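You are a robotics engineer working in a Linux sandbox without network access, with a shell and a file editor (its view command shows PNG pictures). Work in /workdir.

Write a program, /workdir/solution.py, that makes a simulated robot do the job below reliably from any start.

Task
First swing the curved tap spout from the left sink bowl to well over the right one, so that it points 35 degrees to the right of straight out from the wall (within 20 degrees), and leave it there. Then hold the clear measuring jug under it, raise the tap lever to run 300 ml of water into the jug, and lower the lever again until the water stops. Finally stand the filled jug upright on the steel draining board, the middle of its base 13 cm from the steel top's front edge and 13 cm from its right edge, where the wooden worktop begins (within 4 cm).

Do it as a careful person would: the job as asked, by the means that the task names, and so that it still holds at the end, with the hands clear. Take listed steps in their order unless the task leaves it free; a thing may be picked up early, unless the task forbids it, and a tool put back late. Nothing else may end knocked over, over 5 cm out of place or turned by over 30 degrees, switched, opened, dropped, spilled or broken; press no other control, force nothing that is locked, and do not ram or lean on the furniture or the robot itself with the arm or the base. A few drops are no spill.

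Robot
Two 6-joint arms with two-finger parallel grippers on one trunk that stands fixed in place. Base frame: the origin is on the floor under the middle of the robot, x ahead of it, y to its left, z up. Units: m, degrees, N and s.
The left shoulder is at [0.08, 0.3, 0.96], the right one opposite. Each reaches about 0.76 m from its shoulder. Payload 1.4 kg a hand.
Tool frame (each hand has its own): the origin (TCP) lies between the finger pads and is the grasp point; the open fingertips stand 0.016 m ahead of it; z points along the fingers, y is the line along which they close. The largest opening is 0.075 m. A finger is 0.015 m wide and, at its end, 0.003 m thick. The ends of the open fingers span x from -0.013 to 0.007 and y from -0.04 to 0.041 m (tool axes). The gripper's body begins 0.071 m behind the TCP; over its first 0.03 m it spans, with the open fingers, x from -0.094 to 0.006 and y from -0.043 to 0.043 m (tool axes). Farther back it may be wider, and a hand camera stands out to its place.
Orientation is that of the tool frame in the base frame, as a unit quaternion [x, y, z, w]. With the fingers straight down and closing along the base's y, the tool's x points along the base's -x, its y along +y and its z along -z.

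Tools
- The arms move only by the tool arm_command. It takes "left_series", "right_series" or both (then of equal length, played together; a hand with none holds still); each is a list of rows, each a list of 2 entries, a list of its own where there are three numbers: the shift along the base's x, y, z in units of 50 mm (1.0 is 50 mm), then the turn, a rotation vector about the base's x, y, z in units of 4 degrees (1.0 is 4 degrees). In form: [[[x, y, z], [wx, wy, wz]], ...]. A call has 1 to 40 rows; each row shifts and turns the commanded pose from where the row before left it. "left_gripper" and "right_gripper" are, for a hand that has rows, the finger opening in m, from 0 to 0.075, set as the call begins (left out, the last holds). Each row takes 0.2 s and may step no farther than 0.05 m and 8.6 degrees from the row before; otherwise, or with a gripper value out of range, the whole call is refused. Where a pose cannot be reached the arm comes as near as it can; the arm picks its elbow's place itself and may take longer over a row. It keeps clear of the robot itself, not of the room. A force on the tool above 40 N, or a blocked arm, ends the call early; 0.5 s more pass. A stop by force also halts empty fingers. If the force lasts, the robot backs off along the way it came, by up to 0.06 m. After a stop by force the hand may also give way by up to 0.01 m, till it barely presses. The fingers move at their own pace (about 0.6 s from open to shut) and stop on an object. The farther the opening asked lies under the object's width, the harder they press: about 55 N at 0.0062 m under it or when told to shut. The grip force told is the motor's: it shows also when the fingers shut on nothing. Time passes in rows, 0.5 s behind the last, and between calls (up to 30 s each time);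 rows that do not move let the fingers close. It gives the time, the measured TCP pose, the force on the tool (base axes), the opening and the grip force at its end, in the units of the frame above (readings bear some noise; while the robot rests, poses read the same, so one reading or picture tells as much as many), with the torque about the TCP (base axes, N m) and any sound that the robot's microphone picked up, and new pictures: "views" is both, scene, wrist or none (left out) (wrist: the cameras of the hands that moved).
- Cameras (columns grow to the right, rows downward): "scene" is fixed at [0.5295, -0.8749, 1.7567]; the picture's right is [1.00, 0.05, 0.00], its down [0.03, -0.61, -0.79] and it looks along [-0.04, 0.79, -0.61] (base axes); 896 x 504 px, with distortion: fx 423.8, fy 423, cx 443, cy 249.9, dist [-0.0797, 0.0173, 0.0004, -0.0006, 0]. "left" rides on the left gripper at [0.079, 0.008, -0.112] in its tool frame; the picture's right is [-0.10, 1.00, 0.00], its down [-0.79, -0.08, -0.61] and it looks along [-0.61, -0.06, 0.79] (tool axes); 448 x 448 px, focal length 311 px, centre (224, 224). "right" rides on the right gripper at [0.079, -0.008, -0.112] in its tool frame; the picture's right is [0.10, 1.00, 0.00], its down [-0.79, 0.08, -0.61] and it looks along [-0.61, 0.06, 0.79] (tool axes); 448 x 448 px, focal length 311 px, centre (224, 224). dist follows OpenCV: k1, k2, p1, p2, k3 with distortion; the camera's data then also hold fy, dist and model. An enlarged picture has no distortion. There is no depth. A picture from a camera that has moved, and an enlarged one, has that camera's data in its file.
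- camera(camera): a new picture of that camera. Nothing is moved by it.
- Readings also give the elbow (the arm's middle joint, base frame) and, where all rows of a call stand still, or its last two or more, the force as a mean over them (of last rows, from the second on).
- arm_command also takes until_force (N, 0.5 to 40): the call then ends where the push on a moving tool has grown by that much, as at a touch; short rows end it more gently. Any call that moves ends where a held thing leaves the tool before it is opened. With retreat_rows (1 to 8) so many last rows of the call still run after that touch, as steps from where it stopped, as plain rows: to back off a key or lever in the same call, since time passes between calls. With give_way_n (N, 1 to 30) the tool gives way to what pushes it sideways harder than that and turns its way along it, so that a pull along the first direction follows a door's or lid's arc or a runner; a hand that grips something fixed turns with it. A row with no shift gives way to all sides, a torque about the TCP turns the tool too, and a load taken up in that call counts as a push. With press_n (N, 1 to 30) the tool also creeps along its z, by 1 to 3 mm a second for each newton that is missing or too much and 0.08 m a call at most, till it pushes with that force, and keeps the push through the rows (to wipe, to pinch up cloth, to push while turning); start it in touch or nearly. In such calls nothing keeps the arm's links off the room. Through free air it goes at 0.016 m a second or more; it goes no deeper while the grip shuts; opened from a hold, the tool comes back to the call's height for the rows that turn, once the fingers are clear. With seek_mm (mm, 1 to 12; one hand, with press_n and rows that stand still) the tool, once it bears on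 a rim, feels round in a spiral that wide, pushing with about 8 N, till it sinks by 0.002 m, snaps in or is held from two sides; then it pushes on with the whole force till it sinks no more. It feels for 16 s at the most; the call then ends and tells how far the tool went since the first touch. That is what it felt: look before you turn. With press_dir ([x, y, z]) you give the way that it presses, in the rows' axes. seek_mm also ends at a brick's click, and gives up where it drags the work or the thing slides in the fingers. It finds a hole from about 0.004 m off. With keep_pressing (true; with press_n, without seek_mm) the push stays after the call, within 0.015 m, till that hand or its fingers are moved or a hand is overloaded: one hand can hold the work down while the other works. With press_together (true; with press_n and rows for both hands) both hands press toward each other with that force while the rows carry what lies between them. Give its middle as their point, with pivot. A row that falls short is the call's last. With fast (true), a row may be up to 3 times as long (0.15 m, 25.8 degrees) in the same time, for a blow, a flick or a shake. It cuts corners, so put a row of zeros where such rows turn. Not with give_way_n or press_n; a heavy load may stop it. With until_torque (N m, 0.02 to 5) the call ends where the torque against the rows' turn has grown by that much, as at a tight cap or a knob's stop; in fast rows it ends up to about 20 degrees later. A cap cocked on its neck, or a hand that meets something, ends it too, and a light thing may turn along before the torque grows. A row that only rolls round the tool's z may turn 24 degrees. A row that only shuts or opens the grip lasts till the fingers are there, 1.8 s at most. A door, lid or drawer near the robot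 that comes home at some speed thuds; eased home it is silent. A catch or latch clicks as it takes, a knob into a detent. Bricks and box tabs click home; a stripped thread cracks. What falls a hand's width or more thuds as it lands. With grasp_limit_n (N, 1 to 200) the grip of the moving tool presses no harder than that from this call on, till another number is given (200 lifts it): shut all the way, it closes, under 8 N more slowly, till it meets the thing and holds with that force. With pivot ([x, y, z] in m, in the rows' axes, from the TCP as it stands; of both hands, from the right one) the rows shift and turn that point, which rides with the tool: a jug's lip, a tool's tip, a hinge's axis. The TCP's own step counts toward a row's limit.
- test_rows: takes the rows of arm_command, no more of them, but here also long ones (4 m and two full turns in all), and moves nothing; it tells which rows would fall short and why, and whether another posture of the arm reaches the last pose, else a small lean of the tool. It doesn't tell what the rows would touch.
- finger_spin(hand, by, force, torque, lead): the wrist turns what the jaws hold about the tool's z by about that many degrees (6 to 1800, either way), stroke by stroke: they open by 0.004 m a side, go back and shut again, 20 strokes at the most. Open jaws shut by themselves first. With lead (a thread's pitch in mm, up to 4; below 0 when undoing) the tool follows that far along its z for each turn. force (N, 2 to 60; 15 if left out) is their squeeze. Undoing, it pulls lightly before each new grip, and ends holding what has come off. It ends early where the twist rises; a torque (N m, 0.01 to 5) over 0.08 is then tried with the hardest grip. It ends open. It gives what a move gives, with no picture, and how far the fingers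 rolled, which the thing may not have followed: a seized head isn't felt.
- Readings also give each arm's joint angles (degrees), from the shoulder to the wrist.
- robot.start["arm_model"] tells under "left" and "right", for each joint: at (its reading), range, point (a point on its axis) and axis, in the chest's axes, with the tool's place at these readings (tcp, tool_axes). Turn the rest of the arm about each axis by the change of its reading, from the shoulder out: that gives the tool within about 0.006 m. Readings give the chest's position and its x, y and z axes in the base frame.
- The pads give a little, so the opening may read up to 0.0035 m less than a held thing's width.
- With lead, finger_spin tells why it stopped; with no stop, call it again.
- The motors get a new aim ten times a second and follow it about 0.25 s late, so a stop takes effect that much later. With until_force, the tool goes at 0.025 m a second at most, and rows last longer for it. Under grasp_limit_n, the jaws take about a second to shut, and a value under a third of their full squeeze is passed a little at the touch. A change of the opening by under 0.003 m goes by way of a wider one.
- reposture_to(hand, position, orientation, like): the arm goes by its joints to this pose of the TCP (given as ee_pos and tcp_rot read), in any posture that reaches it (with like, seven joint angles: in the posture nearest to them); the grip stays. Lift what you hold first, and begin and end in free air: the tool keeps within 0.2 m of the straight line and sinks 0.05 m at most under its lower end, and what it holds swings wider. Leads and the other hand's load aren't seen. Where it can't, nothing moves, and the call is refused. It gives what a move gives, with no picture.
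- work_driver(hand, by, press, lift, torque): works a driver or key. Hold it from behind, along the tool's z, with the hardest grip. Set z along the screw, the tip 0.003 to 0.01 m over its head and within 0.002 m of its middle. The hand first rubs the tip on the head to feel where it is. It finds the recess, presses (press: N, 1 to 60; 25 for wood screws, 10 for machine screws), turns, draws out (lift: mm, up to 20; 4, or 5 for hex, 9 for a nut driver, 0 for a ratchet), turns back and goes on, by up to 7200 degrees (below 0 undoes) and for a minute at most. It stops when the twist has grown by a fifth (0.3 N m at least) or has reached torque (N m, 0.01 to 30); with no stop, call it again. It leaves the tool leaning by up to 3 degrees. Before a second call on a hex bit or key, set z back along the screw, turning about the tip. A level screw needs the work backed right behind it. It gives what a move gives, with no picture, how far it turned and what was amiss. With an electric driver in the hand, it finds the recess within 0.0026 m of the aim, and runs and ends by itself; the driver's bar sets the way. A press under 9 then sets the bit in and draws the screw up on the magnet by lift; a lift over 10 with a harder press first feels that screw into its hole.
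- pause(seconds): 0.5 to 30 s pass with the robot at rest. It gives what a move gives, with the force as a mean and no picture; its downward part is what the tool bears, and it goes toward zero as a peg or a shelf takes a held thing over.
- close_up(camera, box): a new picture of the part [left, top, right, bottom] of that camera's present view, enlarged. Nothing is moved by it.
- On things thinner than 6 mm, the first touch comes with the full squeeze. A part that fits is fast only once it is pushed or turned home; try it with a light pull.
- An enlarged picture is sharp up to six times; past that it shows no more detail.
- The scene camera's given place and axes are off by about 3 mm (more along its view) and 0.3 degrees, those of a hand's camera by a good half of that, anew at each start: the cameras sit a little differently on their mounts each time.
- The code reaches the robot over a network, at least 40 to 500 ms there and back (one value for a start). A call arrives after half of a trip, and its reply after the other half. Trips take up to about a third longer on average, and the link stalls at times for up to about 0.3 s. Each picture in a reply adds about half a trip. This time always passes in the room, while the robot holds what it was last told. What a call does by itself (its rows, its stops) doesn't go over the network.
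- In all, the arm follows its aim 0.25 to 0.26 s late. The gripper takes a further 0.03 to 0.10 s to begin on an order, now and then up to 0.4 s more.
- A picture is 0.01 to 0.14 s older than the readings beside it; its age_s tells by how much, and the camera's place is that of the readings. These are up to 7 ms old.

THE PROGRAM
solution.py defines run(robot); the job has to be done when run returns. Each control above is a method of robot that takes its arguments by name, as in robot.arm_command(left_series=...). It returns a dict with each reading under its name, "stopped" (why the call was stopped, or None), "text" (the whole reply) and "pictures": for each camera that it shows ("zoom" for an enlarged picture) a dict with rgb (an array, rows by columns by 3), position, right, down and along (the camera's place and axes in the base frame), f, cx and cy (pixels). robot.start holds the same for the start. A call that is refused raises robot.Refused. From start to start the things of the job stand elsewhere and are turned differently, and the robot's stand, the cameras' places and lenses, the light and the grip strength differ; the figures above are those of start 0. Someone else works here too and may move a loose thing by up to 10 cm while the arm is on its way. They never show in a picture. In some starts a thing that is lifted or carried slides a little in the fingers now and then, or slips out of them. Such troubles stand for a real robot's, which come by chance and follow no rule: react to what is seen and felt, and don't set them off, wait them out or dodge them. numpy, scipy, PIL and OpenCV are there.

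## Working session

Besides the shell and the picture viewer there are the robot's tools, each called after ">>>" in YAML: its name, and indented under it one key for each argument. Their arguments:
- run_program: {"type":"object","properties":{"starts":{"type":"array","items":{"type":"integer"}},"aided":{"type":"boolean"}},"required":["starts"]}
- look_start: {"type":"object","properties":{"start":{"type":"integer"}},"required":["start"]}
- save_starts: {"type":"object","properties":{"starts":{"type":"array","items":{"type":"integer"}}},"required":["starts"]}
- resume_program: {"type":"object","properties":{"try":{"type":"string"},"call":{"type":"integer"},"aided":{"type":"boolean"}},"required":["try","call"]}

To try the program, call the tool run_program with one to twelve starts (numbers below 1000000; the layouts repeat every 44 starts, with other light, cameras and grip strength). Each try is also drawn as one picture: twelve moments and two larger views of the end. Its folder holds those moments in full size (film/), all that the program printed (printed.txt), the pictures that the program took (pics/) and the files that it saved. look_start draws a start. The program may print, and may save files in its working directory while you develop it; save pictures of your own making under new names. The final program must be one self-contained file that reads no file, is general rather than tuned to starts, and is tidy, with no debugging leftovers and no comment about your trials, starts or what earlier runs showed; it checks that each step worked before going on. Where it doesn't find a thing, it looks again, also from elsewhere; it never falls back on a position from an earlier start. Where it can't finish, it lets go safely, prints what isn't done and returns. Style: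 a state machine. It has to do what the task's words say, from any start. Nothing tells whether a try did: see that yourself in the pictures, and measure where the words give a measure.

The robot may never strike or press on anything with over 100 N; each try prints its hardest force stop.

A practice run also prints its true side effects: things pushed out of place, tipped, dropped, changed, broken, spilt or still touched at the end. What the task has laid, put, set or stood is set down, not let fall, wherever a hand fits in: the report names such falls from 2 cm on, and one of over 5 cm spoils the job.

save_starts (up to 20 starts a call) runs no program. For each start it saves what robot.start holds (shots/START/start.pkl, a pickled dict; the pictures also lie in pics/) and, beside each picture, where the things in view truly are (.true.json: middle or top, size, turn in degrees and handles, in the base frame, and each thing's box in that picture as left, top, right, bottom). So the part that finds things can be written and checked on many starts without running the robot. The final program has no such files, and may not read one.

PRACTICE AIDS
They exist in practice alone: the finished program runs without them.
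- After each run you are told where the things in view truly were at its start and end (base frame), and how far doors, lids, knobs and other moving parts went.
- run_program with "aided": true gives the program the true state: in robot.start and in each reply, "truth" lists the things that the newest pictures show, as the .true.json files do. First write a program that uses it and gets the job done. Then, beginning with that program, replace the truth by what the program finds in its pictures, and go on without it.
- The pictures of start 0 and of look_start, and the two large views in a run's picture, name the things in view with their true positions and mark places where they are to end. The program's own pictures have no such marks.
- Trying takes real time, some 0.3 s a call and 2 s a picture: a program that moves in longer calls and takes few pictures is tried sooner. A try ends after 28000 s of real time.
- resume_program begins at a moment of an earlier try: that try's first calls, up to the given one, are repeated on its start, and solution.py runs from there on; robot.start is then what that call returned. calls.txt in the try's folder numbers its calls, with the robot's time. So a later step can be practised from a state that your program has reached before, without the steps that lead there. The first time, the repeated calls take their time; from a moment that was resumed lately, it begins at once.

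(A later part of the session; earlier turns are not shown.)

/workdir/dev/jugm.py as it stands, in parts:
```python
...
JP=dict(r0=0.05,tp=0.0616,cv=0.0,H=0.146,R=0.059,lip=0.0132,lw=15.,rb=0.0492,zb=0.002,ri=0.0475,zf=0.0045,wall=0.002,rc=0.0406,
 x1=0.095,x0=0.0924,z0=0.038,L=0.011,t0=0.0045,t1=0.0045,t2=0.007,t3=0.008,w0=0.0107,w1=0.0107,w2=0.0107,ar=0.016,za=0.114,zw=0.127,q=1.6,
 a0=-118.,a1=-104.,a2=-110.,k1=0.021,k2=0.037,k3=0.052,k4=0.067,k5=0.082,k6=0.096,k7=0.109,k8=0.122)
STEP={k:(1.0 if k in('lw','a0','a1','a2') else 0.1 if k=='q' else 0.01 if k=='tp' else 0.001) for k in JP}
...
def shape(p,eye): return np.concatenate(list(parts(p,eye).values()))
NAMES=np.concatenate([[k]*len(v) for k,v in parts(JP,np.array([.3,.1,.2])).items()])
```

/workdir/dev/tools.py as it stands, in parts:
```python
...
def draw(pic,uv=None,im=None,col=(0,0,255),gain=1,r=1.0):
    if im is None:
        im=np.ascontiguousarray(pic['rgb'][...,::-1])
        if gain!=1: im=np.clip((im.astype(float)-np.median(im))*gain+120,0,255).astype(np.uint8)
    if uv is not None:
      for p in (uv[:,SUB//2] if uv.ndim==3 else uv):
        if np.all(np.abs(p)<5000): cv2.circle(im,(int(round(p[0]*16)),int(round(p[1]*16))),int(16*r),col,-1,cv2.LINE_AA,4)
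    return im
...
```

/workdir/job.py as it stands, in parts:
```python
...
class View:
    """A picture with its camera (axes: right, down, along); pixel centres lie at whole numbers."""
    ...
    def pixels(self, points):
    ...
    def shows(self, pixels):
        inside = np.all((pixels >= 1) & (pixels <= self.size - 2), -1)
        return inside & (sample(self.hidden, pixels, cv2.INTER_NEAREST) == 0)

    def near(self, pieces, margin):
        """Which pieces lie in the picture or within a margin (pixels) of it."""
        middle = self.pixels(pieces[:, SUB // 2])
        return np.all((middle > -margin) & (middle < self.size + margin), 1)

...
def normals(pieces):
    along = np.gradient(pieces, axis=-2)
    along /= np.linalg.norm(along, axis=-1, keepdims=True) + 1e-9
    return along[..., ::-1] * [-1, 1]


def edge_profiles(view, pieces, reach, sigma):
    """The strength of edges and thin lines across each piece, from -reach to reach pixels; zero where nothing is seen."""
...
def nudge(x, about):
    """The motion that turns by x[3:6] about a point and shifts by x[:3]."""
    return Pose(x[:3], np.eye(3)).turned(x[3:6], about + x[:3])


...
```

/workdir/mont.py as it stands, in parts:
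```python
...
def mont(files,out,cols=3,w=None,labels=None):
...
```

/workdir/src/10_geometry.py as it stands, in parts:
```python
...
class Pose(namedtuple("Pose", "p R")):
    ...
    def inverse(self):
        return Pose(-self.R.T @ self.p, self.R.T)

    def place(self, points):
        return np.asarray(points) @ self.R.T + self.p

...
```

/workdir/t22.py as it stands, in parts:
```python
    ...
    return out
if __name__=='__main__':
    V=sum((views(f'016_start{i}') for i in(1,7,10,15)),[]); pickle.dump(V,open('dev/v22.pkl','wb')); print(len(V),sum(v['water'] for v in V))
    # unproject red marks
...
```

View /workdir/v/a.png

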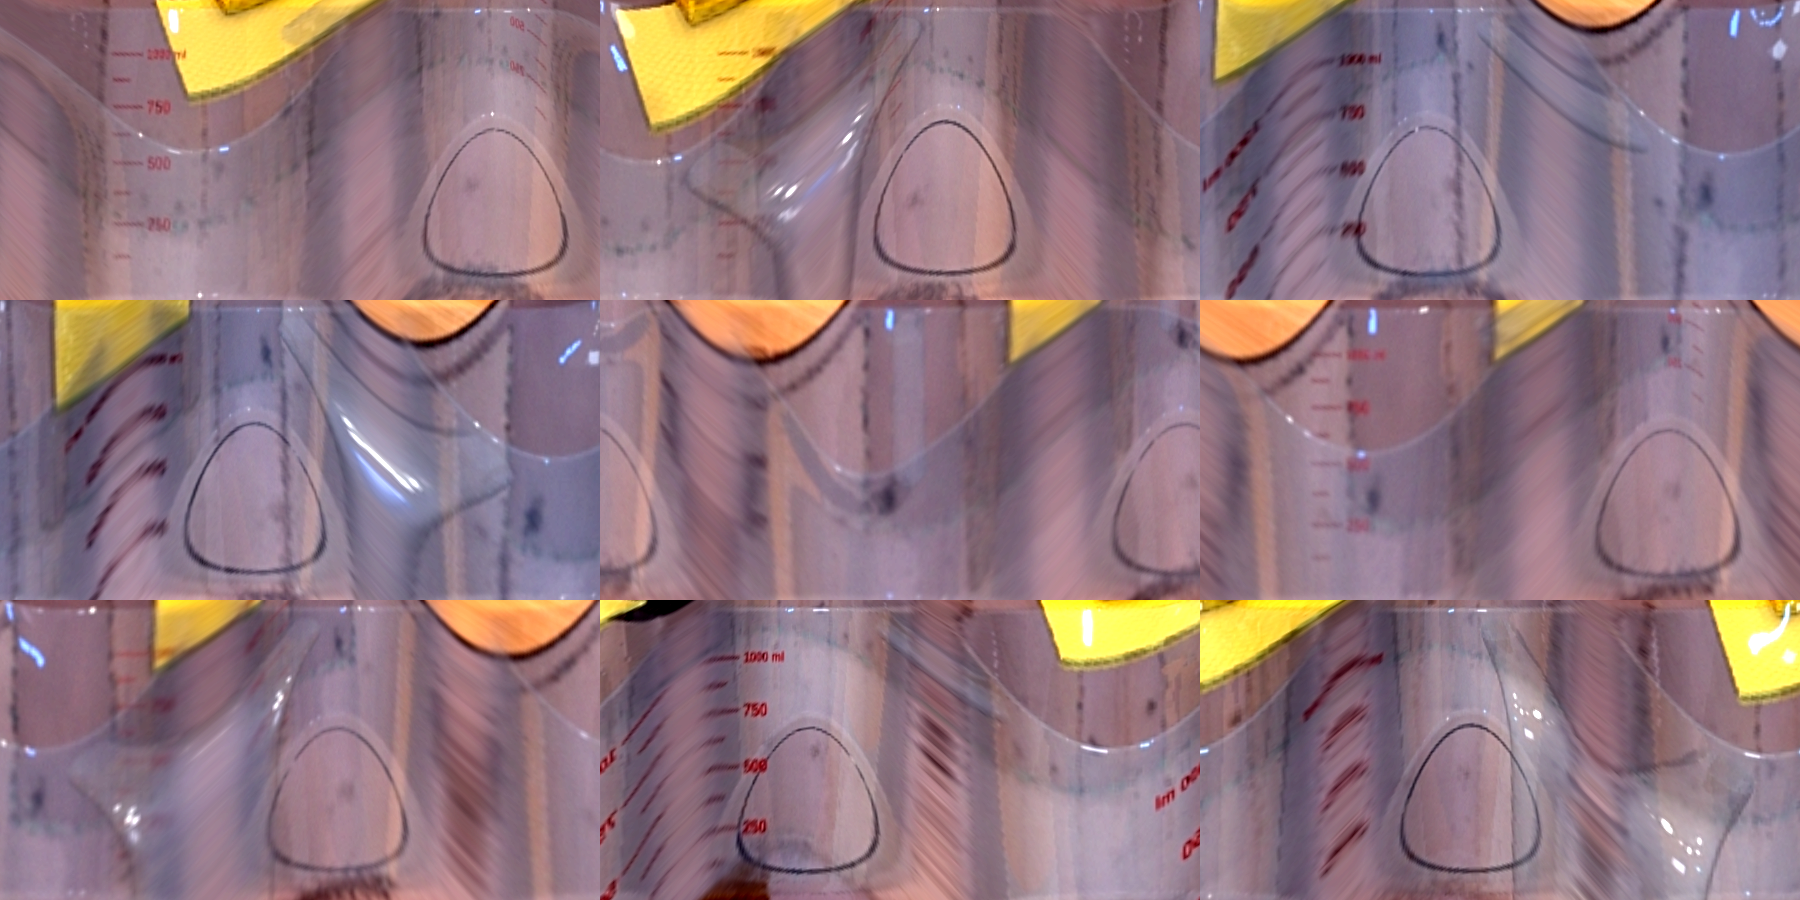

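```bash
cd /workdir && cat > t23.py <<'E'
import sys; sys.path.insert(0,'dev')
from jugm import *
V=[d for d in pickle.load(open('dev/v22.pkl','rb'))]
V=[d for i,d in enumerate(V) if not(d['water'] and i%3)]
KEYS=list(JP)
def view(d):
    v=View(d['pic'],NO_CHANGE); v.camera=d['cam']; v.hidden=d['hidden']; return v
def lin(args):
    i,x,m,refit=args; d=V[i]; v=view(d); J=d['J']; c=J.p+0.07*UP if d['kind']=='held' else J.p
    sp=np.array([.002,.002,.0012,.4,.4,1.0]) if d['kind']=='stand' else np.array([.004]*3+[2.]*3)
    def P(x,m):
        A=nudge(x,c)@J; return A.place(shape(m,A.inverse().place(v.camera.p)))
    keep=v.near(P(x,m),0)
    if d['kind']=='held' or v.camera.p[2]<1.05: keep&=NAMES!='contact'
    if d['water']: keep&=NAMES!='floor'
    at=lambda x,m=m:v.pixels(P(x,m)[keep])
    if refit: x,_=fit(v,at,x,sp,(14,5),np.zeros(6),tries=600)
    uv=at(x); n=normals(uv)[:,2]; R=RR+(2 if d['zoom'] else 0); E=edge_profiles(v,uv,12,1.0); sh=v.shows(uv)[:,2]; e0=E[:,12]; E=E[:,12-R-1:12+R+2]
    k=1+np.argmax(E[:,1:-1],1); r=np.arange(len(E)); a,b,cc=E[r,k-1],E[r,k],E[r,k+1]; ok=(b>0.05)&(b>=a)&(b>=cc)
    dd=k-R-1+0.5*(a-cc)/np.minimum(a-2*b+cc,-1e-6)
    Jx=np.array([((at(x+e)-uv)[:,2]*n).sum(-1)*100 for e in np.diag(sp/100)]).T
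    Jm=np.array([((at(x,{**m,key:m[key]+STEP[key]*.02})-uv)[:,2]*n).sum(-1)*50 for key in KEYS]).T
    ok&=np.abs(Jx).max(1)<100
    return x,(e0[sh],NAMES[keep][sh]),sp,dd[ok],Jx[ok],Jm[ok],b[ok],uv
RR=int(sys.argv[2]) if len(sys.argv)>2 else 2
if __name__=='__main__':
  m={**JP,'a0':-113,'a1':-95,'a2':-102,**{f'k{i+1}':z for i,z in enumerate([.022,.038,.0535,.0685,.083,.0965,.11,.123])}}; X=[np.zeros(6)]*len(V)
  if os.path.exists('dev/k23.pkl'): X,m=pickle.load(open('dev/k23.pkl','rb'))
  with Pool(2) as pool:
    for it in range(int(sys.argv[1])):
        res=pool.map(lin,[(i,X[i],m,it%2==0) for i in range(len(V))]); dm=np.zeros(len(KEYS)); dx=[np.zeros(6) for r in res]
        for _ in range(6):
            H=np.eye(len(KEYS))/1.0**2; g=np.zeros(len(KEYS)); keepers=[]
            for (x,q,sp,d,Jx,Jm,b,uv),e in zip(res,dx):
                w=b/(1+((d-Jx@e-Jm@dm)/(0.4*RR))**2)
                A=np.linalg.inv(Jx.T*w@Jx+np.eye(6)); B=Jx.T*w@Jm; u=Jx.T*w@d-x/sp
                H+=Jm.T*w@Jm-B.T@A@B; g+=Jm.T*w@d-B.T@A@u; keepers.append((A,B,u))
            dm=np.linalg.solve(H,g); dx=[A@(u-B@dm) for A,B,u in keepers]
        X=[r[0]+e*r[2] for r,e in zip(res,dx)]
        for key,d in zip(KEYS,dm): m[key]+=d*STEP[key]
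        pickle.dump((X,m),open('dev/k23.pkl','wb'))
        out=''
        for kind in 'stand','held':
            e=np.concatenate([r[1][0] for r,d in zip(res,V) if d['kind']==kind]); nm=np.concatenate([r[1][1] for r,d in zip(res,V) if d['kind']==kind])
            out+=f' {kind} %.3f '%e.mean()+' '.join(f'{k[:3]} {e[nm==k].mean():.2f}' for k in dict.fromkeys(nm))
        print(it,out,flush=True)
    print({k:round(float(m[k]),4) for k in KEYS}); print(np.mean([x for x,d in zip(X,V) if d['kind']=='stand'],0).round(4))
    ims=[]
    for i in [i for i,d in enumerate(V) if d['zoom'] and d['kind']=='held' and not d['water']][:2]:
        ims.append(draw(None,res[i][-1]*2+.5,cv2.resize(draw(V[i]['pic'],gain=2.5),None,fx=2,fy=2,interpolation=cv2.INTER_CUBIC),r=1.8))
    mont(ims,'v/a.png',2)
E
rm -f dev/k23.pkl; python3 t23.py 5 5; python3 t23.py 4 2
```

```text
0  stand 0.160 rim 0.19 bas 0.11 flo 0.07 con 0.26 sid 0.19 inn 0.15 han 0.17 tip 0.14 tic 0.17 held 0.128 rim 0.05 bas 0.11 flo 0.12 sid 0.19 inn 0.13 han 0.15 tip 0.01 tic 0.08
1  stand 0.169 rim 0.19 bas 0.12 flo 0.07 con 0.28 sid 0.20 inn 0.20 han 0.17 tip 0.15 tic 0.17 held 0.153 rim 0.04 bas 0.14 flo 0.14 sid 0.20 inn 0.20 han 0.14 tip -0.00 tic 0.11
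2  stand 0.173 rim 0.19 bas 0.12 flo 0.09 con 0.28 sid 0.20 inn 0.20 han 0.17 tip 0.15 tic 0.16 held 0.166 rim 0.06 bas 0.16 flo 0.15 sid 0.21 inn 0.21 han 0.17 tip 0.03 tic 0.12
3  stand 0.171 rim 0.19 bas 0.12 flo 0.08 con 0.28 sid 0.20 inn 0.20 han 0.17 tip 0.14 tic 0.16 held 0.163 rim 0.06 bas 0.16 flo 0.14 sid 0.20 inn 0.20 han 0.16 tip 0.05 tic 0.12
4  stand 0.174 rim 0.19 bas 0.12 flo 0.09 con 0.28 sid 0.20 inn 0.20 han 0.17 tip 0.14 tic 0.16 held 0.167 rim 0.05 bas 0.16 flo 0.14 sid 0.21 inn 0.21 han 0.17 tip 0.05 tic 0.12
{'r0': 0.0504, 'tp': 0.0624, 'cv': -0.0002, 'H': 0.1445, 'R': 0.0596, 'lip': 0.0124, 'lw': 17.3365, 'rb': 0.0506, 'zb': 0.0031, 'ri': 0.0446, 'zf': 0.005, 'wall': 0.0, 'rc': 0.0402, 'x1': 0.0968, 'x0': 0.0932, 'z0': 0.0409, 'L': 0.0093, 't0': 0.0062, 't1': 0.0048, 't2': 0.0074, 't3': 0.0071, 'w0': 0.0105, 'w1': 0.0112, 'w2': 0.0086, 'ar': 0.0168, 'za': 0.115, 'zw': 0.1297, 'q': 1.8337, 'a0': -112.9986, 'a1': -94.999, 'a2': -101.9996, 'k1': 0.0225, 'k2': 0.0378, 'k3': 0.0532, 'k4': 0.0678, 'k5': 0.0819, 'k6': 0.096, 'k7': 0.1086, 'k8': 0.1212}
[ 0.0001  0.0006 -0.0002 -0.1326 -0.136   0.091 ]
0  stand 0.173 rim 0.19 bas 0.12 flo 0.09 con 0.28 sid 0.20 inn 0.20 han 0.18 tip 0.13 tic 0.16 held 0.168 rim 0.06 bas 0.16 flo 0.14 sid 0.21 inn 0.21 han 0.17 tip 0.07 tic 0.12
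1  stand 0.171 rim 0.19 bas 0.12 flo 0.08 con 0.29 sid 0.20 inn 0.20 han 0.18 tip 0.12 tic 0.17 held 0.166 rim 0.06 bas 0.16 flo 0.14 sid 0.20 inn 0.20 han 0.17 tip 0.06 tic 0.12
2  stand 0.174 rim 0.20 bas 0.12 flo 0.08 con 0.29 sid 0.20 inn 0.20 han 0.18 tip 0.13 tic 0.17 held 0.169 rim 0.07 bas 0.16 flo 0.13 sid 0.21 inn 0.21 han 0.18 tip 0.06 tic 0.13
3  stand 0.172 rim 0.19 bas 0.12 flo 0.07 con 0.30 sid 0.20 inn 0.20 han 0.18 tip 0.12 tic 0.17 held 0.165 rim 0.07 bas 0.16 flo 0.13 sid 0.20 inn 0.20 han 0.17 tip 0.06 tic 0.13
{'r0': 0.0504, 'tp': 0.0629, 'cv': -0.0001, 'H': 0.1444, 'R': 0.0596, 'lip': 0.0123, 'lw': 17.2843, 'rb': 0.0506, 'zb': 0.0027, 'ri': 0.0442, 'zf': 0.0046, 'wall': 0.0, 'rc': 0.0401, 'x1': 0.0969, 'x0': 0.0936, 'z0': 0.0406, 'L': 0.0089, 't0': 0.0065, 't1': 0.0052, 't2': 0.0065, 't3': 0.0067, 'w0': 0.0105, 'w1': 0.011, 'w2': 0.0097, 'ar': 0.0168, 'za': 0.1159, 'zw': 0.1299, 'q': 1.8452, 'a0': -112.9975, 'a1': -94.998, 'a2': -101.9996, 'k1': 0.0216, 'k2': 0.0376, 'k3': 0.053, 'k4': 0.0677, 'k5': 0.0818, 'k6': 0.0956, 'k7': 0.1087, 'k8': 0.1212}
[ 0.      0.0007 -0.0001 -0.0998 -0.0849 -0.0185]
```

View /workdir/v/a.png

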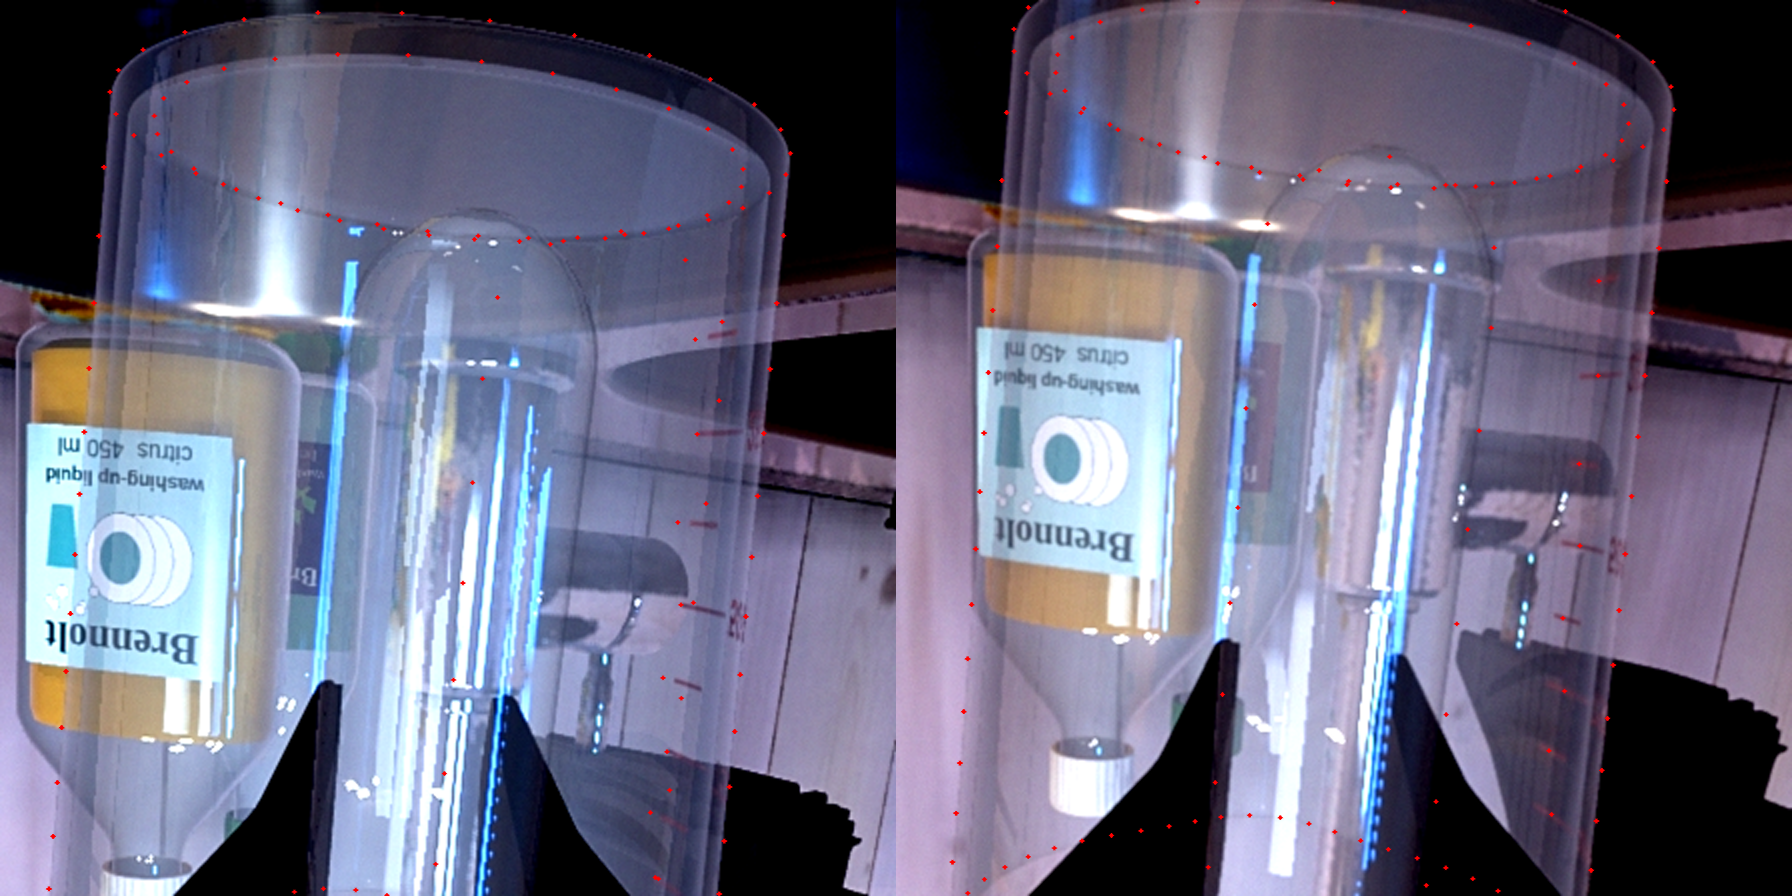

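```bash
cd /workdir && ls -la . src dev runs | head -120 && cat src/10_geometry.py src/20_arm.py
```

```text
.:
total 248
drwxr-xr-x 11 agent agent  4096 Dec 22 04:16 .
drwxr-xr-x 22 root  root   4096 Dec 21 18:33 ..
drwxr-xr-x  2 agent agent  4096 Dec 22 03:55 __pycache__
-rw-r--r--  1 agent agent   133 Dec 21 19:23 build.py
drwxr-xr-x  3 agent agent  4096 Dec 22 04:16 dev
-rw-r--r--  1 agent agent  1690 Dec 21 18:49 geo.py
-rw-r--r--  1 agent agent 45937 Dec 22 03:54 job.py
-rw-r--r--  1 agent agent 34027 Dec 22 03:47 job_v1.py
-rwxr-xr-x  1 agent agent   232 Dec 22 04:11 lg.sh
-rw-r--r--  1 agent agent   866 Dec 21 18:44 mont.py
drwxr-xr-x  2 agent agent  4096 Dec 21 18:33 pics
drwxr-xr-x 41 agent agent  4096 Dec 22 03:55 runs
drwxr-xr-x 62 agent agent  4096 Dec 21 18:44 shots
-rw-r--r--  1 agent agent    70 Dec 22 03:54 solution.py
drwxr-xr-x  2 agent agent  4096 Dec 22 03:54 src
drwxr-xr-x  2 agent agent  4096 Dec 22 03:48 src_v1
drwxr-xr-x  3 agent agent  4096 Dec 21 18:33 start0
-rw-r--r--  1 agent agent   927 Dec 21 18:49 t1.py
-rw-r--r--  1 agent agent   616 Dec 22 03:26 t10.py
-rw-r--r--  1 agent agent   725 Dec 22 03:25 t11.py
-rw-r--r--  1 agent agent  3362 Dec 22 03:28 t12.py
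-rw-r--r--  1 agent agent  1175 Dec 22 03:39 t13.py
-rw-r--r--  1 agent agent  3192 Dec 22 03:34 t14.py
-rw-r--r--  1 agent agent  1770 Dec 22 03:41 t15.py
-rw-r--r--  1 agent agent   913 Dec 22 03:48 t16.py
-rw-r--r--  1 agent agent  1933 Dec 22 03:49 t17.py
-rw-r--r--  1 agent agent  1153 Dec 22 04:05 t18.py
-rw-r--r--  1 agent agent   448 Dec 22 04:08 t19.py
-rw-r--r--  1 agent agent  1106 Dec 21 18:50 t2.py
-rw-r--r--  1 agent agent   997 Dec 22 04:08 t20.py
-rw-r--r--  1 agent agent   986 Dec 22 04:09 t21.py
-rw-r--r--  1 agent agent  1541 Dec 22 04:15 t22.py
-rw-r--r--  1 agent agent  3246 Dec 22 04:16 t23.py
-rw-r--r--  1 agent agent   954 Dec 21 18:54 t3.py
-rw-r--r--  1 agent agent   658 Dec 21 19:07 t4.py
-rw-r--r--  1 agent agent  2119 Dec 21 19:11 t5.py
-rw-r--r--  1 agent agent   357 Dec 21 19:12 t6.py
-rw-r--r--  1 agent agent  2975 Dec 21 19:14 t7.py
-rw-r--r--  1 agent agent   666 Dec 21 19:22 t8.py
-rw-r--r--  1 agent agent  1052 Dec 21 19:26 t9.py
-rw-r--r--  1 agent agent   707 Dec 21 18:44 tab.py
drwxr-xr-x  2 agent agent  4096 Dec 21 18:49 v

dev:
total 164884
drwxr-xr-x  3 agent agent     4096 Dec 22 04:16 .
drwxr-xr-x 11 agent agent     4096 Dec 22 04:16 ..
drwxr-xr-x  2 agent agent     4096 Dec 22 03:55 __pycache__
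-rw-r--r--  1 agent agent     1793 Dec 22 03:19 aided1.py
-rw-r--r--  1 agent agent     3028 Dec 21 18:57 devlib.py
-rw-r--r--  1 agent agent     2021 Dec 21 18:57 exp1.py
-rw-r--r--  1 agent agent     3819 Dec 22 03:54 harness.py
-rw-r--r--  1 agent agent 44971444 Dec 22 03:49 held_013_start4.pkl
-rw-r--r--  1 agent agent 44971444 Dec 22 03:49 held_013_start6.pkl
-rw-r--r--  1 agent agent     2345 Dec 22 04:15 jugm.py
-rw-r--r--  1 agent agent    11396 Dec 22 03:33 k12.pkl
-rw-r--r--  1 agent agent    15806 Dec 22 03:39 k14.pkl
-rw-r--r--  1 agent agent     5287 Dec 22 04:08 k19.pkl
-rw-r--r--  1 agent agent     6305 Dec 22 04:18 k23.pkl
-rw-r--r--  1 agent agent     2014 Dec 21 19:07 kin.py
-rw-r--r--  1 agent agent     3185 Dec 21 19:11 kit.pkl
-rw-r--r--  1 agent agent     4230 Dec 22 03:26 tapm.py
-rw-r--r--  1 agent agent     1542 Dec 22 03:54 tools.py
-rw-r--r--  1 agent agent 78780814 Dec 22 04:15 v22.pkl
-rw-r--r--  1 agent agent     8274 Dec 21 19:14 vis.py

runs:
total 164
drwxr-xr-x 41 agent agent 4096 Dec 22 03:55 .
drwxr-xr-x 11 agent agent 4096 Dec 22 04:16 ..
drwxr-xr-x  3 agent agent 4096 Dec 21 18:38 002_start1
drwxr-xr-x  4 agent agent 4096 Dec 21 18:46 005_start0
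drwxr-xr-x  4 agent agent 4096 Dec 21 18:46 005_start21
drwxr-xr-x  4 agent agent 4096 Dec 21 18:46 005_start22
drwxr-xr-x  4 agent agent 4096 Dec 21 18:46 005_start39
drwxr-xr-x  4 agent agent 4096 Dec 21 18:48 006_start1
drwxr-xr-x  4 agent agent 4096 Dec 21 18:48 006_start12
drwxr-xr-x  4 agent agent 4096 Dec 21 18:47 006_start15
drwxr-xr-x  4 agent agent 4096 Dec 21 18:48 006_start16
drwxr-xr-x  4 agent agent 4096 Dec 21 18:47 006_start17
drwxr-xr-x  4 agent agent 4096 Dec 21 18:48 006_start2
drwxr-xr-x  4 agent agent 4096 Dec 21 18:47 006_start23
drwxr-xr-x  4 agent agent 4096 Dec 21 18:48 006_start3
drwxr-xr-x  4 agent agent 4096 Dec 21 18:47 006_start31
drwxr-xr-x  4 agent agent 4096 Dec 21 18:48 006_start4
drwxr-xr-x  4 agent agent 4096 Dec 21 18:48 006_start43
drwxr-xr-x  4 agent agent 4096 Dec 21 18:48 006_start8
drwxr-xr-x  4 agent agent 4096 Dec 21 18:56 007_start17
drwxr-xr-x  4 agent agent 4096 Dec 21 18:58 008_start17
drwxr-xr-x  4 agent agent 4096 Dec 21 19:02 009_start17
drwxr-xr-x  4 agent agent 4096 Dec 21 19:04 010_start17
drwxr-xr-x  4 agent agent 4096 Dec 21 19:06 011_start17
drwxr-xr-x  4 agent agent 4096 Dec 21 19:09 012_start17
drwxr-xr-x  4 agent agent 4096 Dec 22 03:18 013_start1
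drwxr-xr-x  4 agent agent 4096 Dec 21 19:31 013_start4
drwxr-xr-x  4 agent agent 4096 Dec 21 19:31 013_start6
drwxr-xr-x  4 agent agent 4096 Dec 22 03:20 014_start1
drwxr-xr-x  4 agent agent 4096 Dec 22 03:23 015_start1
drwxr-xr-x  4 agent agent 4096 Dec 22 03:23 015_start11
drwxr-xr-x  4 agent agent 4096 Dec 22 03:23 015_start15
drwxr-xr-x  4 agent agent 4096 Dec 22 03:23 015_start22
drwxr-xr-x  4 agent agent 4096 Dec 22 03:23 015_start28
drwxr-xr-x  4 agent agent 4096 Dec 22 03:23 015_start3
drwxr-xr-x  4 agent agent 4096 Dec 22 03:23 015_start7
drwxr-xr-x  4 agent agent 4096 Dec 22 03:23 015_start8
drwxr-xr-x  4 agent agent 4096 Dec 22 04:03 016_start1
drwxr-xr-x  4 agent agent 4096 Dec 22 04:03 016_start10
drwxr-xr-x  4 agent agent 4096 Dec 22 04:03 016_start15
drwxr-xr-x  4 agent agent 4096 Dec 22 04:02 016_start7

src:
total 64
drwxr-xr-x  2 agent agent  4096 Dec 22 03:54 .
drwxr-xr-x 11 agent agent  4096 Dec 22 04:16 ..
-rw-r--r--  1 agent agent  2036 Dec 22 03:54 10_geometry.py
-rw-r--r--  1 agent agent  8833 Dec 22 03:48 20_arm.py
-rw-r--r--  1 agent agent 17862 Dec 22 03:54 30_vision.py
"""Swings the spout over the right bowl, runs 300 ml into the measuring jug and stands it on the draining board."""
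import itertools
from collections import Counter, namedtuple

import cv2
import numpy as np
from scipy.ndimage import gaussian_filter1d, maximum_filter1d
from scipy.spatial.transform import Rotation

# ---------------------------------------------------------------- geometry (m, degrees)

UP = np.array([0.0, 0.0, 1.0])


class Pose(namedtuple("Pose", "p R")):
    """A place p and axes R (as columns)."""

    def __matmul__(self, other):
        return Pose(self.p + self.R @ other.p, self.R @ other.R)

    def inverse(self):
        return Pose(-self.R.T @ self.p, self.R.T)

    def place(self, points):
        return np.asarray(points) @ self.R.T + self.p

    def shifted(self, shift):
        return Pose(self.p + shift, self.R)

    def turned(self, rotation_vector, about):
        turn = rotation(rotation_vector)
        return Pose(about + turn @ (self.p - about), turn @ self.R)

    def towards(self, other, part):
        return Pose(self.p + part * (other.p - self.p), rotation(part * turn_between(self, other)) @ self.R)


def rotation(vector):
    return Rotation.from_rotvec(np.radians(vector)).as_matrix()


def turn_between(a, b):
    return np.degrees(Rotation.from_matrix(b.R @ a.R.T).as_rotvec())


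def heading(azimuth):
    return np.array([np.cos(np.radians(azimuth)), np.sin(np.radians(azimuth)), 0.0])


def azimuth_of(vector):
    return np.degrees(np.arctan2(vector[1], vector[0]))


def wrap(angle):
    return (angle + 180) % 360 - 180


def upright(position, azimuth):
    return Pose(np.asarray(position, float), rotation(azimuth * UP))


def hand_pose(position, azimuth, dip):
    """Fingers pointing along the azimuth and dip degrees down, closing level, with the hand's camera below them."""
    z = heading(azimuth) * np.cos(np.radians(dip)) - UP * np.sin(np.radians(dip))
    y = heading(azimuth + 90)
    return Pose(np.asarray(position, float), np.c_[np.cross(y, z), y, z])


# ---------------------------------------------------------------- the arms

MOUNT = {"left": np.array([0.06, 0.3, 0.96]), "right": np.array([0.06, -0.3, 0.96])}
SHOULDER, UPPER_ARM, FOREARM, WRIST, ELBOW_BEND = 0.02, 0.264, 0.2522, 0.074, 13.74
TCP_FROM_WRIST = np.array([0.0438, 0.0, 0.1664])
JOINT_LOW = np.array([-148.0, -60.0, 18.0, -88.0, -88.0, -118.0])
JOINT_HIGH = np.array([148.0, 118.0, 170.0, 88.0, 88.0, 118.0])
JOINT_STIFFNESS = np.array([80.0, 80.0, 80.0, 40.0, 10.0, 10.0])  # N m per radian
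WIDE_OPEN = 0.075
FINGER = np.array([[0.008, 0, 0.017], [0.008, 0.004, 0.017], [-0.013, 0, 0.017], [0.007, 0.026, -0.056],
                   [0.007, 0, -0.07], [0.007, 0.026, -0.07], [-0.09, 0, -0.07]])
GRIPPER_FACE = np.array([[0.007, y, z] for y in (-0.1, 0.1) for z in (-0.062, -0.12)])


def joints_for(pose):
    """The joint angles for a pose that is given from the arm's mount; beyond reach, those of the stretched arm."""
    wrist = pose.place(-TCP_FROM_WRIST)
    yaw = azimuth_of(wrist)
    out, side, z = heading(yaw), heading(yaw + 90), pose.R[:, 2]
    lean = np.arctan2(z @ out, z[2]) % (2 * np.pi)
    r, h = wrist @ out - WRIST * np.sin(lean) - SHOULDER, wrist[2] - WRIST * np.cos(lean)
    bend = np.arccos(np.clip((r * r + h * h - UPPER_ARM**2 - FOREARM**2) / (2 * UPPER_ARM * FOREARM), -1, 1))
    lift = np.degrees(np.arctan2(r, h) - np.arctan2(FOREARM * np.sin(bend), UPPER_ARM + FOREARM * np.cos(bend)))
    elbow = np.degrees(bend) + ELBOW_BEND
    x = out * np.cos(lean) - UP * np.sin(lean)
    roll = np.degrees(np.arctan2(pose.R[:, 0] @ np.cross(z, x), pose.R[:, 0] @ x))
    return np.array([yaw, lift, elbow, wrap(np.degrees(lean) - lift - elbow), np.degrees(np.arcsin(z @ side)), roll])


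def chain(q):
    """The tool's pose from the arm's mount, and its shift (m) and turn (radians) for a radian of each joint, as rows."""
    out, side = heading(q[0]), heading(q[0] + 90)
    leans = np.radians([q[1], q[1] + q[2] - ELBOW_BEND, q[1] + q[2] + q[3]])
    links = np.outer(np.sin(leans), out) + np.outer(np.cos(leans), UP)
    points = np.cumsum([0 * UP, SHOULDER * out, *(links.T * [UPPER_ARM, FOREARM, WRIST]).T, 0 * UP], axis=0)
    x = np.cross(side, links[2])
    R = np.c_[x, side, links[2]] @ rotation([-q[4], 0, 0]) @ rotation([0, 0, q[5]])
    tool, axes = Pose(points[-1] + R @ TCP_FROM_WRIST, R), np.array([UP, side, side, side, -x, R[:, 2]])
    return tool, np.c_[np.cross(axes, tool.p - points), axes]


class Trouble(Exception):
    """A step that can't be done."""


class Link:
    """The robot, with its newest readings."""

    def __init__(self, robot):
        self.robot, self.readings = robot, robot.start

    def call(self, control, **arguments):
        reply = getattr(self.robot, control)(**arguments)
        if "left_ee_pos" in reply:
            self.readings = reply
        return reply


class Arm:
    """One arm. Its poses are those that the hand truly has in the sink's frame, as far as its camera has shown."""

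    def __init__(self, link, side, sink):
        self.link, self.side = link, side
        self.mount = MOUNT[side] - sink
        self.offsets = np.zeros(6)  # the true joint angles less those read
        self.load = None  # a weight (N) and its centre in the tool frame
        self.told = self.read_joints

    def reading(self, name):
        return self.link.readings[f"{self.side}_{name}"]

    @property
    def gap(self):
        return self.reading("finger_gap")

    @property
    def read_pose(self):
        return Pose(np.array(self.reading("ee_pos")), Rotation.from_quat(self.reading("tcp_rot")).as_matrix())

    @property
    def read_joints(self):
        return joints_for(self.read_pose.shifted(-MOUNT[self.side]))

    @property
    def pose(self):
        return self.pose_at(self.read_joints)

    @property
    def aim(self):
        """Where the hand would be if its joints had no friction."""
        return self.pose_at(self.told + self.sag(self.told + self.sag(self.told)))

    def pose_at(self, q):
        return chain(q + self.offsets)[0].shifted(self.mount)

    def joints(self, pose):
        return joints_for(pose.shifted(-self.mount)) - self.offsets

    def sag(self, q):
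        """How far the load bends the soft joints."""
        if self.load is None:
            return np.zeros(6)
        (tool, motion), (weight, centre) = chain(q + self.offsets), self.load
        return np.degrees(motion @ np.r_[-weight * UP, np.cross(tool.R @ centre, -weight * UP)] / JOINT_STIFFNESS)

    def order_for(self, pose):
        q = self.joints(pose)
        return q - self.sag(q)

    def bearing(self, point):
        return azimuth_of(point - self.mount)

    def ease(self, pose):
        """How far inside its range the arm is at this pose, in degrees; below zero it can't be reached."""
        q, wrist = self.joints(pose), pose.place(-TCP_FROM_WRIST) - self.mount
        stretch = q[2] + self.offsets[2] - JOINT_LOW[2]
        return min((q - JOINT_LOW).min(), (JOINT_HIGH - q).min(), stretch, 400 * (np.hypot(*wrist[:2]) - 0.13))

    def learn(self, seen):
        """Changes the offsets and the mount as little as explains that the hand was seen at this pose."""
        doubt = np.r_[np.full(6, np.radians(2.0)), np.full(3, 0.005)]
        for _ in range(3):
            motion = np.r_[chain(self.read_joints + self.offsets)[1], np.eye(6)[:3]].T * doubt
            miss = np.r_[seen.p - self.pose.p, np.radians(turn_between(self.pose, seen))]
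            change = doubt * np.linalg.lstsq(motion, miss, rcond=None)[0]
            self.offsets, self.mount = self.offsets + np.degrees(change[:6]), self.mount + change[6:]

    def follow(self, orders, grip=None, **options):
        """Plays the joint angles as rows. Tells whether it got through them all."""
        if grip is not None:
            options[f"{self.side}_gripper"] = grip
        for first in range(0, len(orders), 40):
            part = [self.told, *np.clip(orders[first:first + 40], JOINT_LOW, JOINT_HIGH)]
            poses = [chain(q)[0] for q in part]
            rows = [[((b.p - a.p) / 0.05).tolist(), (turn_between(a, b) / 4).tolist()] for a, b in zip(poses, poses[1:])]
            reply = self.link.call("arm_command", **{f"{self.side}_series": rows}, **options)
            self.told = part[-1]
            if reply["stopped"] or any("out of reach" in name for name in reply):
                self.told = self.read_joints
                return False
        return True

    def trace(self, order_at, step, **options):
        """Follows the joint angles order_at(0..1) from where the arm was told to be, at up to step m a row."""
        lag = self.told - order_at(0.0)
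        probe = [chain(order_at(t) + (1 - t) * lag)[0] for t in np.linspace(0, 1, 21)]
        length = 20 * max(max(np.linalg.norm(b.p - a.p), 0.005 * np.linalg.norm(turn_between(a, b)))
                          for a, b in zip(probe, probe[1:]))
        times = np.linspace(0, 1, int(1.3 * length / step) + 3)[1:]
        eased = times - 0.3 * np.sin(2 * np.pi * times) / (2 * np.pi)
        return self.follow([order_at(t) + (1 - t) * lag for t in eased], **options)

    def move(self, pose_at, step, **options):
        return self.trace(lambda t: self.order_for(pose_at(t)), step, **options)

    def glide(self, pose, step=0.025, **options):
        """Takes the tool to the pose along a straight line."""
        start = self.aim
        return self.move(lambda t: start.towards(pose, t), step, **options)

    def swing(self, pose, step=0.035, **options):
        """Takes the tool to the pose with all joints turning evenly."""
        return self.trace(lambda t, end=self.order_for(pose): end, step, **options)

    def settle(self, pose, within=0.004):
        """Asks for more until the tool, which friction holds back, is at the pose. Tells how far off it stays."""
        for _ in range(3):
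            if not within < np.linalg.norm(pose.p - self.pose.p) < 0.05:
                break
            self.trace(lambda t, end=self.told + self.joints(pose) - self.read_joints: end, 0.02)
        return np.linalg.norm(pose.p - self.pose.p)

        self.follow([self.told] * 3, grip=opening)

    def view(self, box=None):
        """A new picture of the hand's camera, or of a part of it, with the hand itself left out."""
        if box is None:
            picture = self.link.call("camera", camera=self.side)["pictures"][self.side]
        else:
            picture = self.link.call("close_up", camera=self.side, box=box)["pictures"]["zoom"]
        view, hand = View(picture, self.pose @ self.read_pose.inverse()), self.pose
        for side in 1, -1:
            view.hide(hand.place((FINGER + [0, self.gap / 2, 0]) * [1, side, 1]))
        view.hide(hand.place(GRIPPER_FACE))
        return view
```

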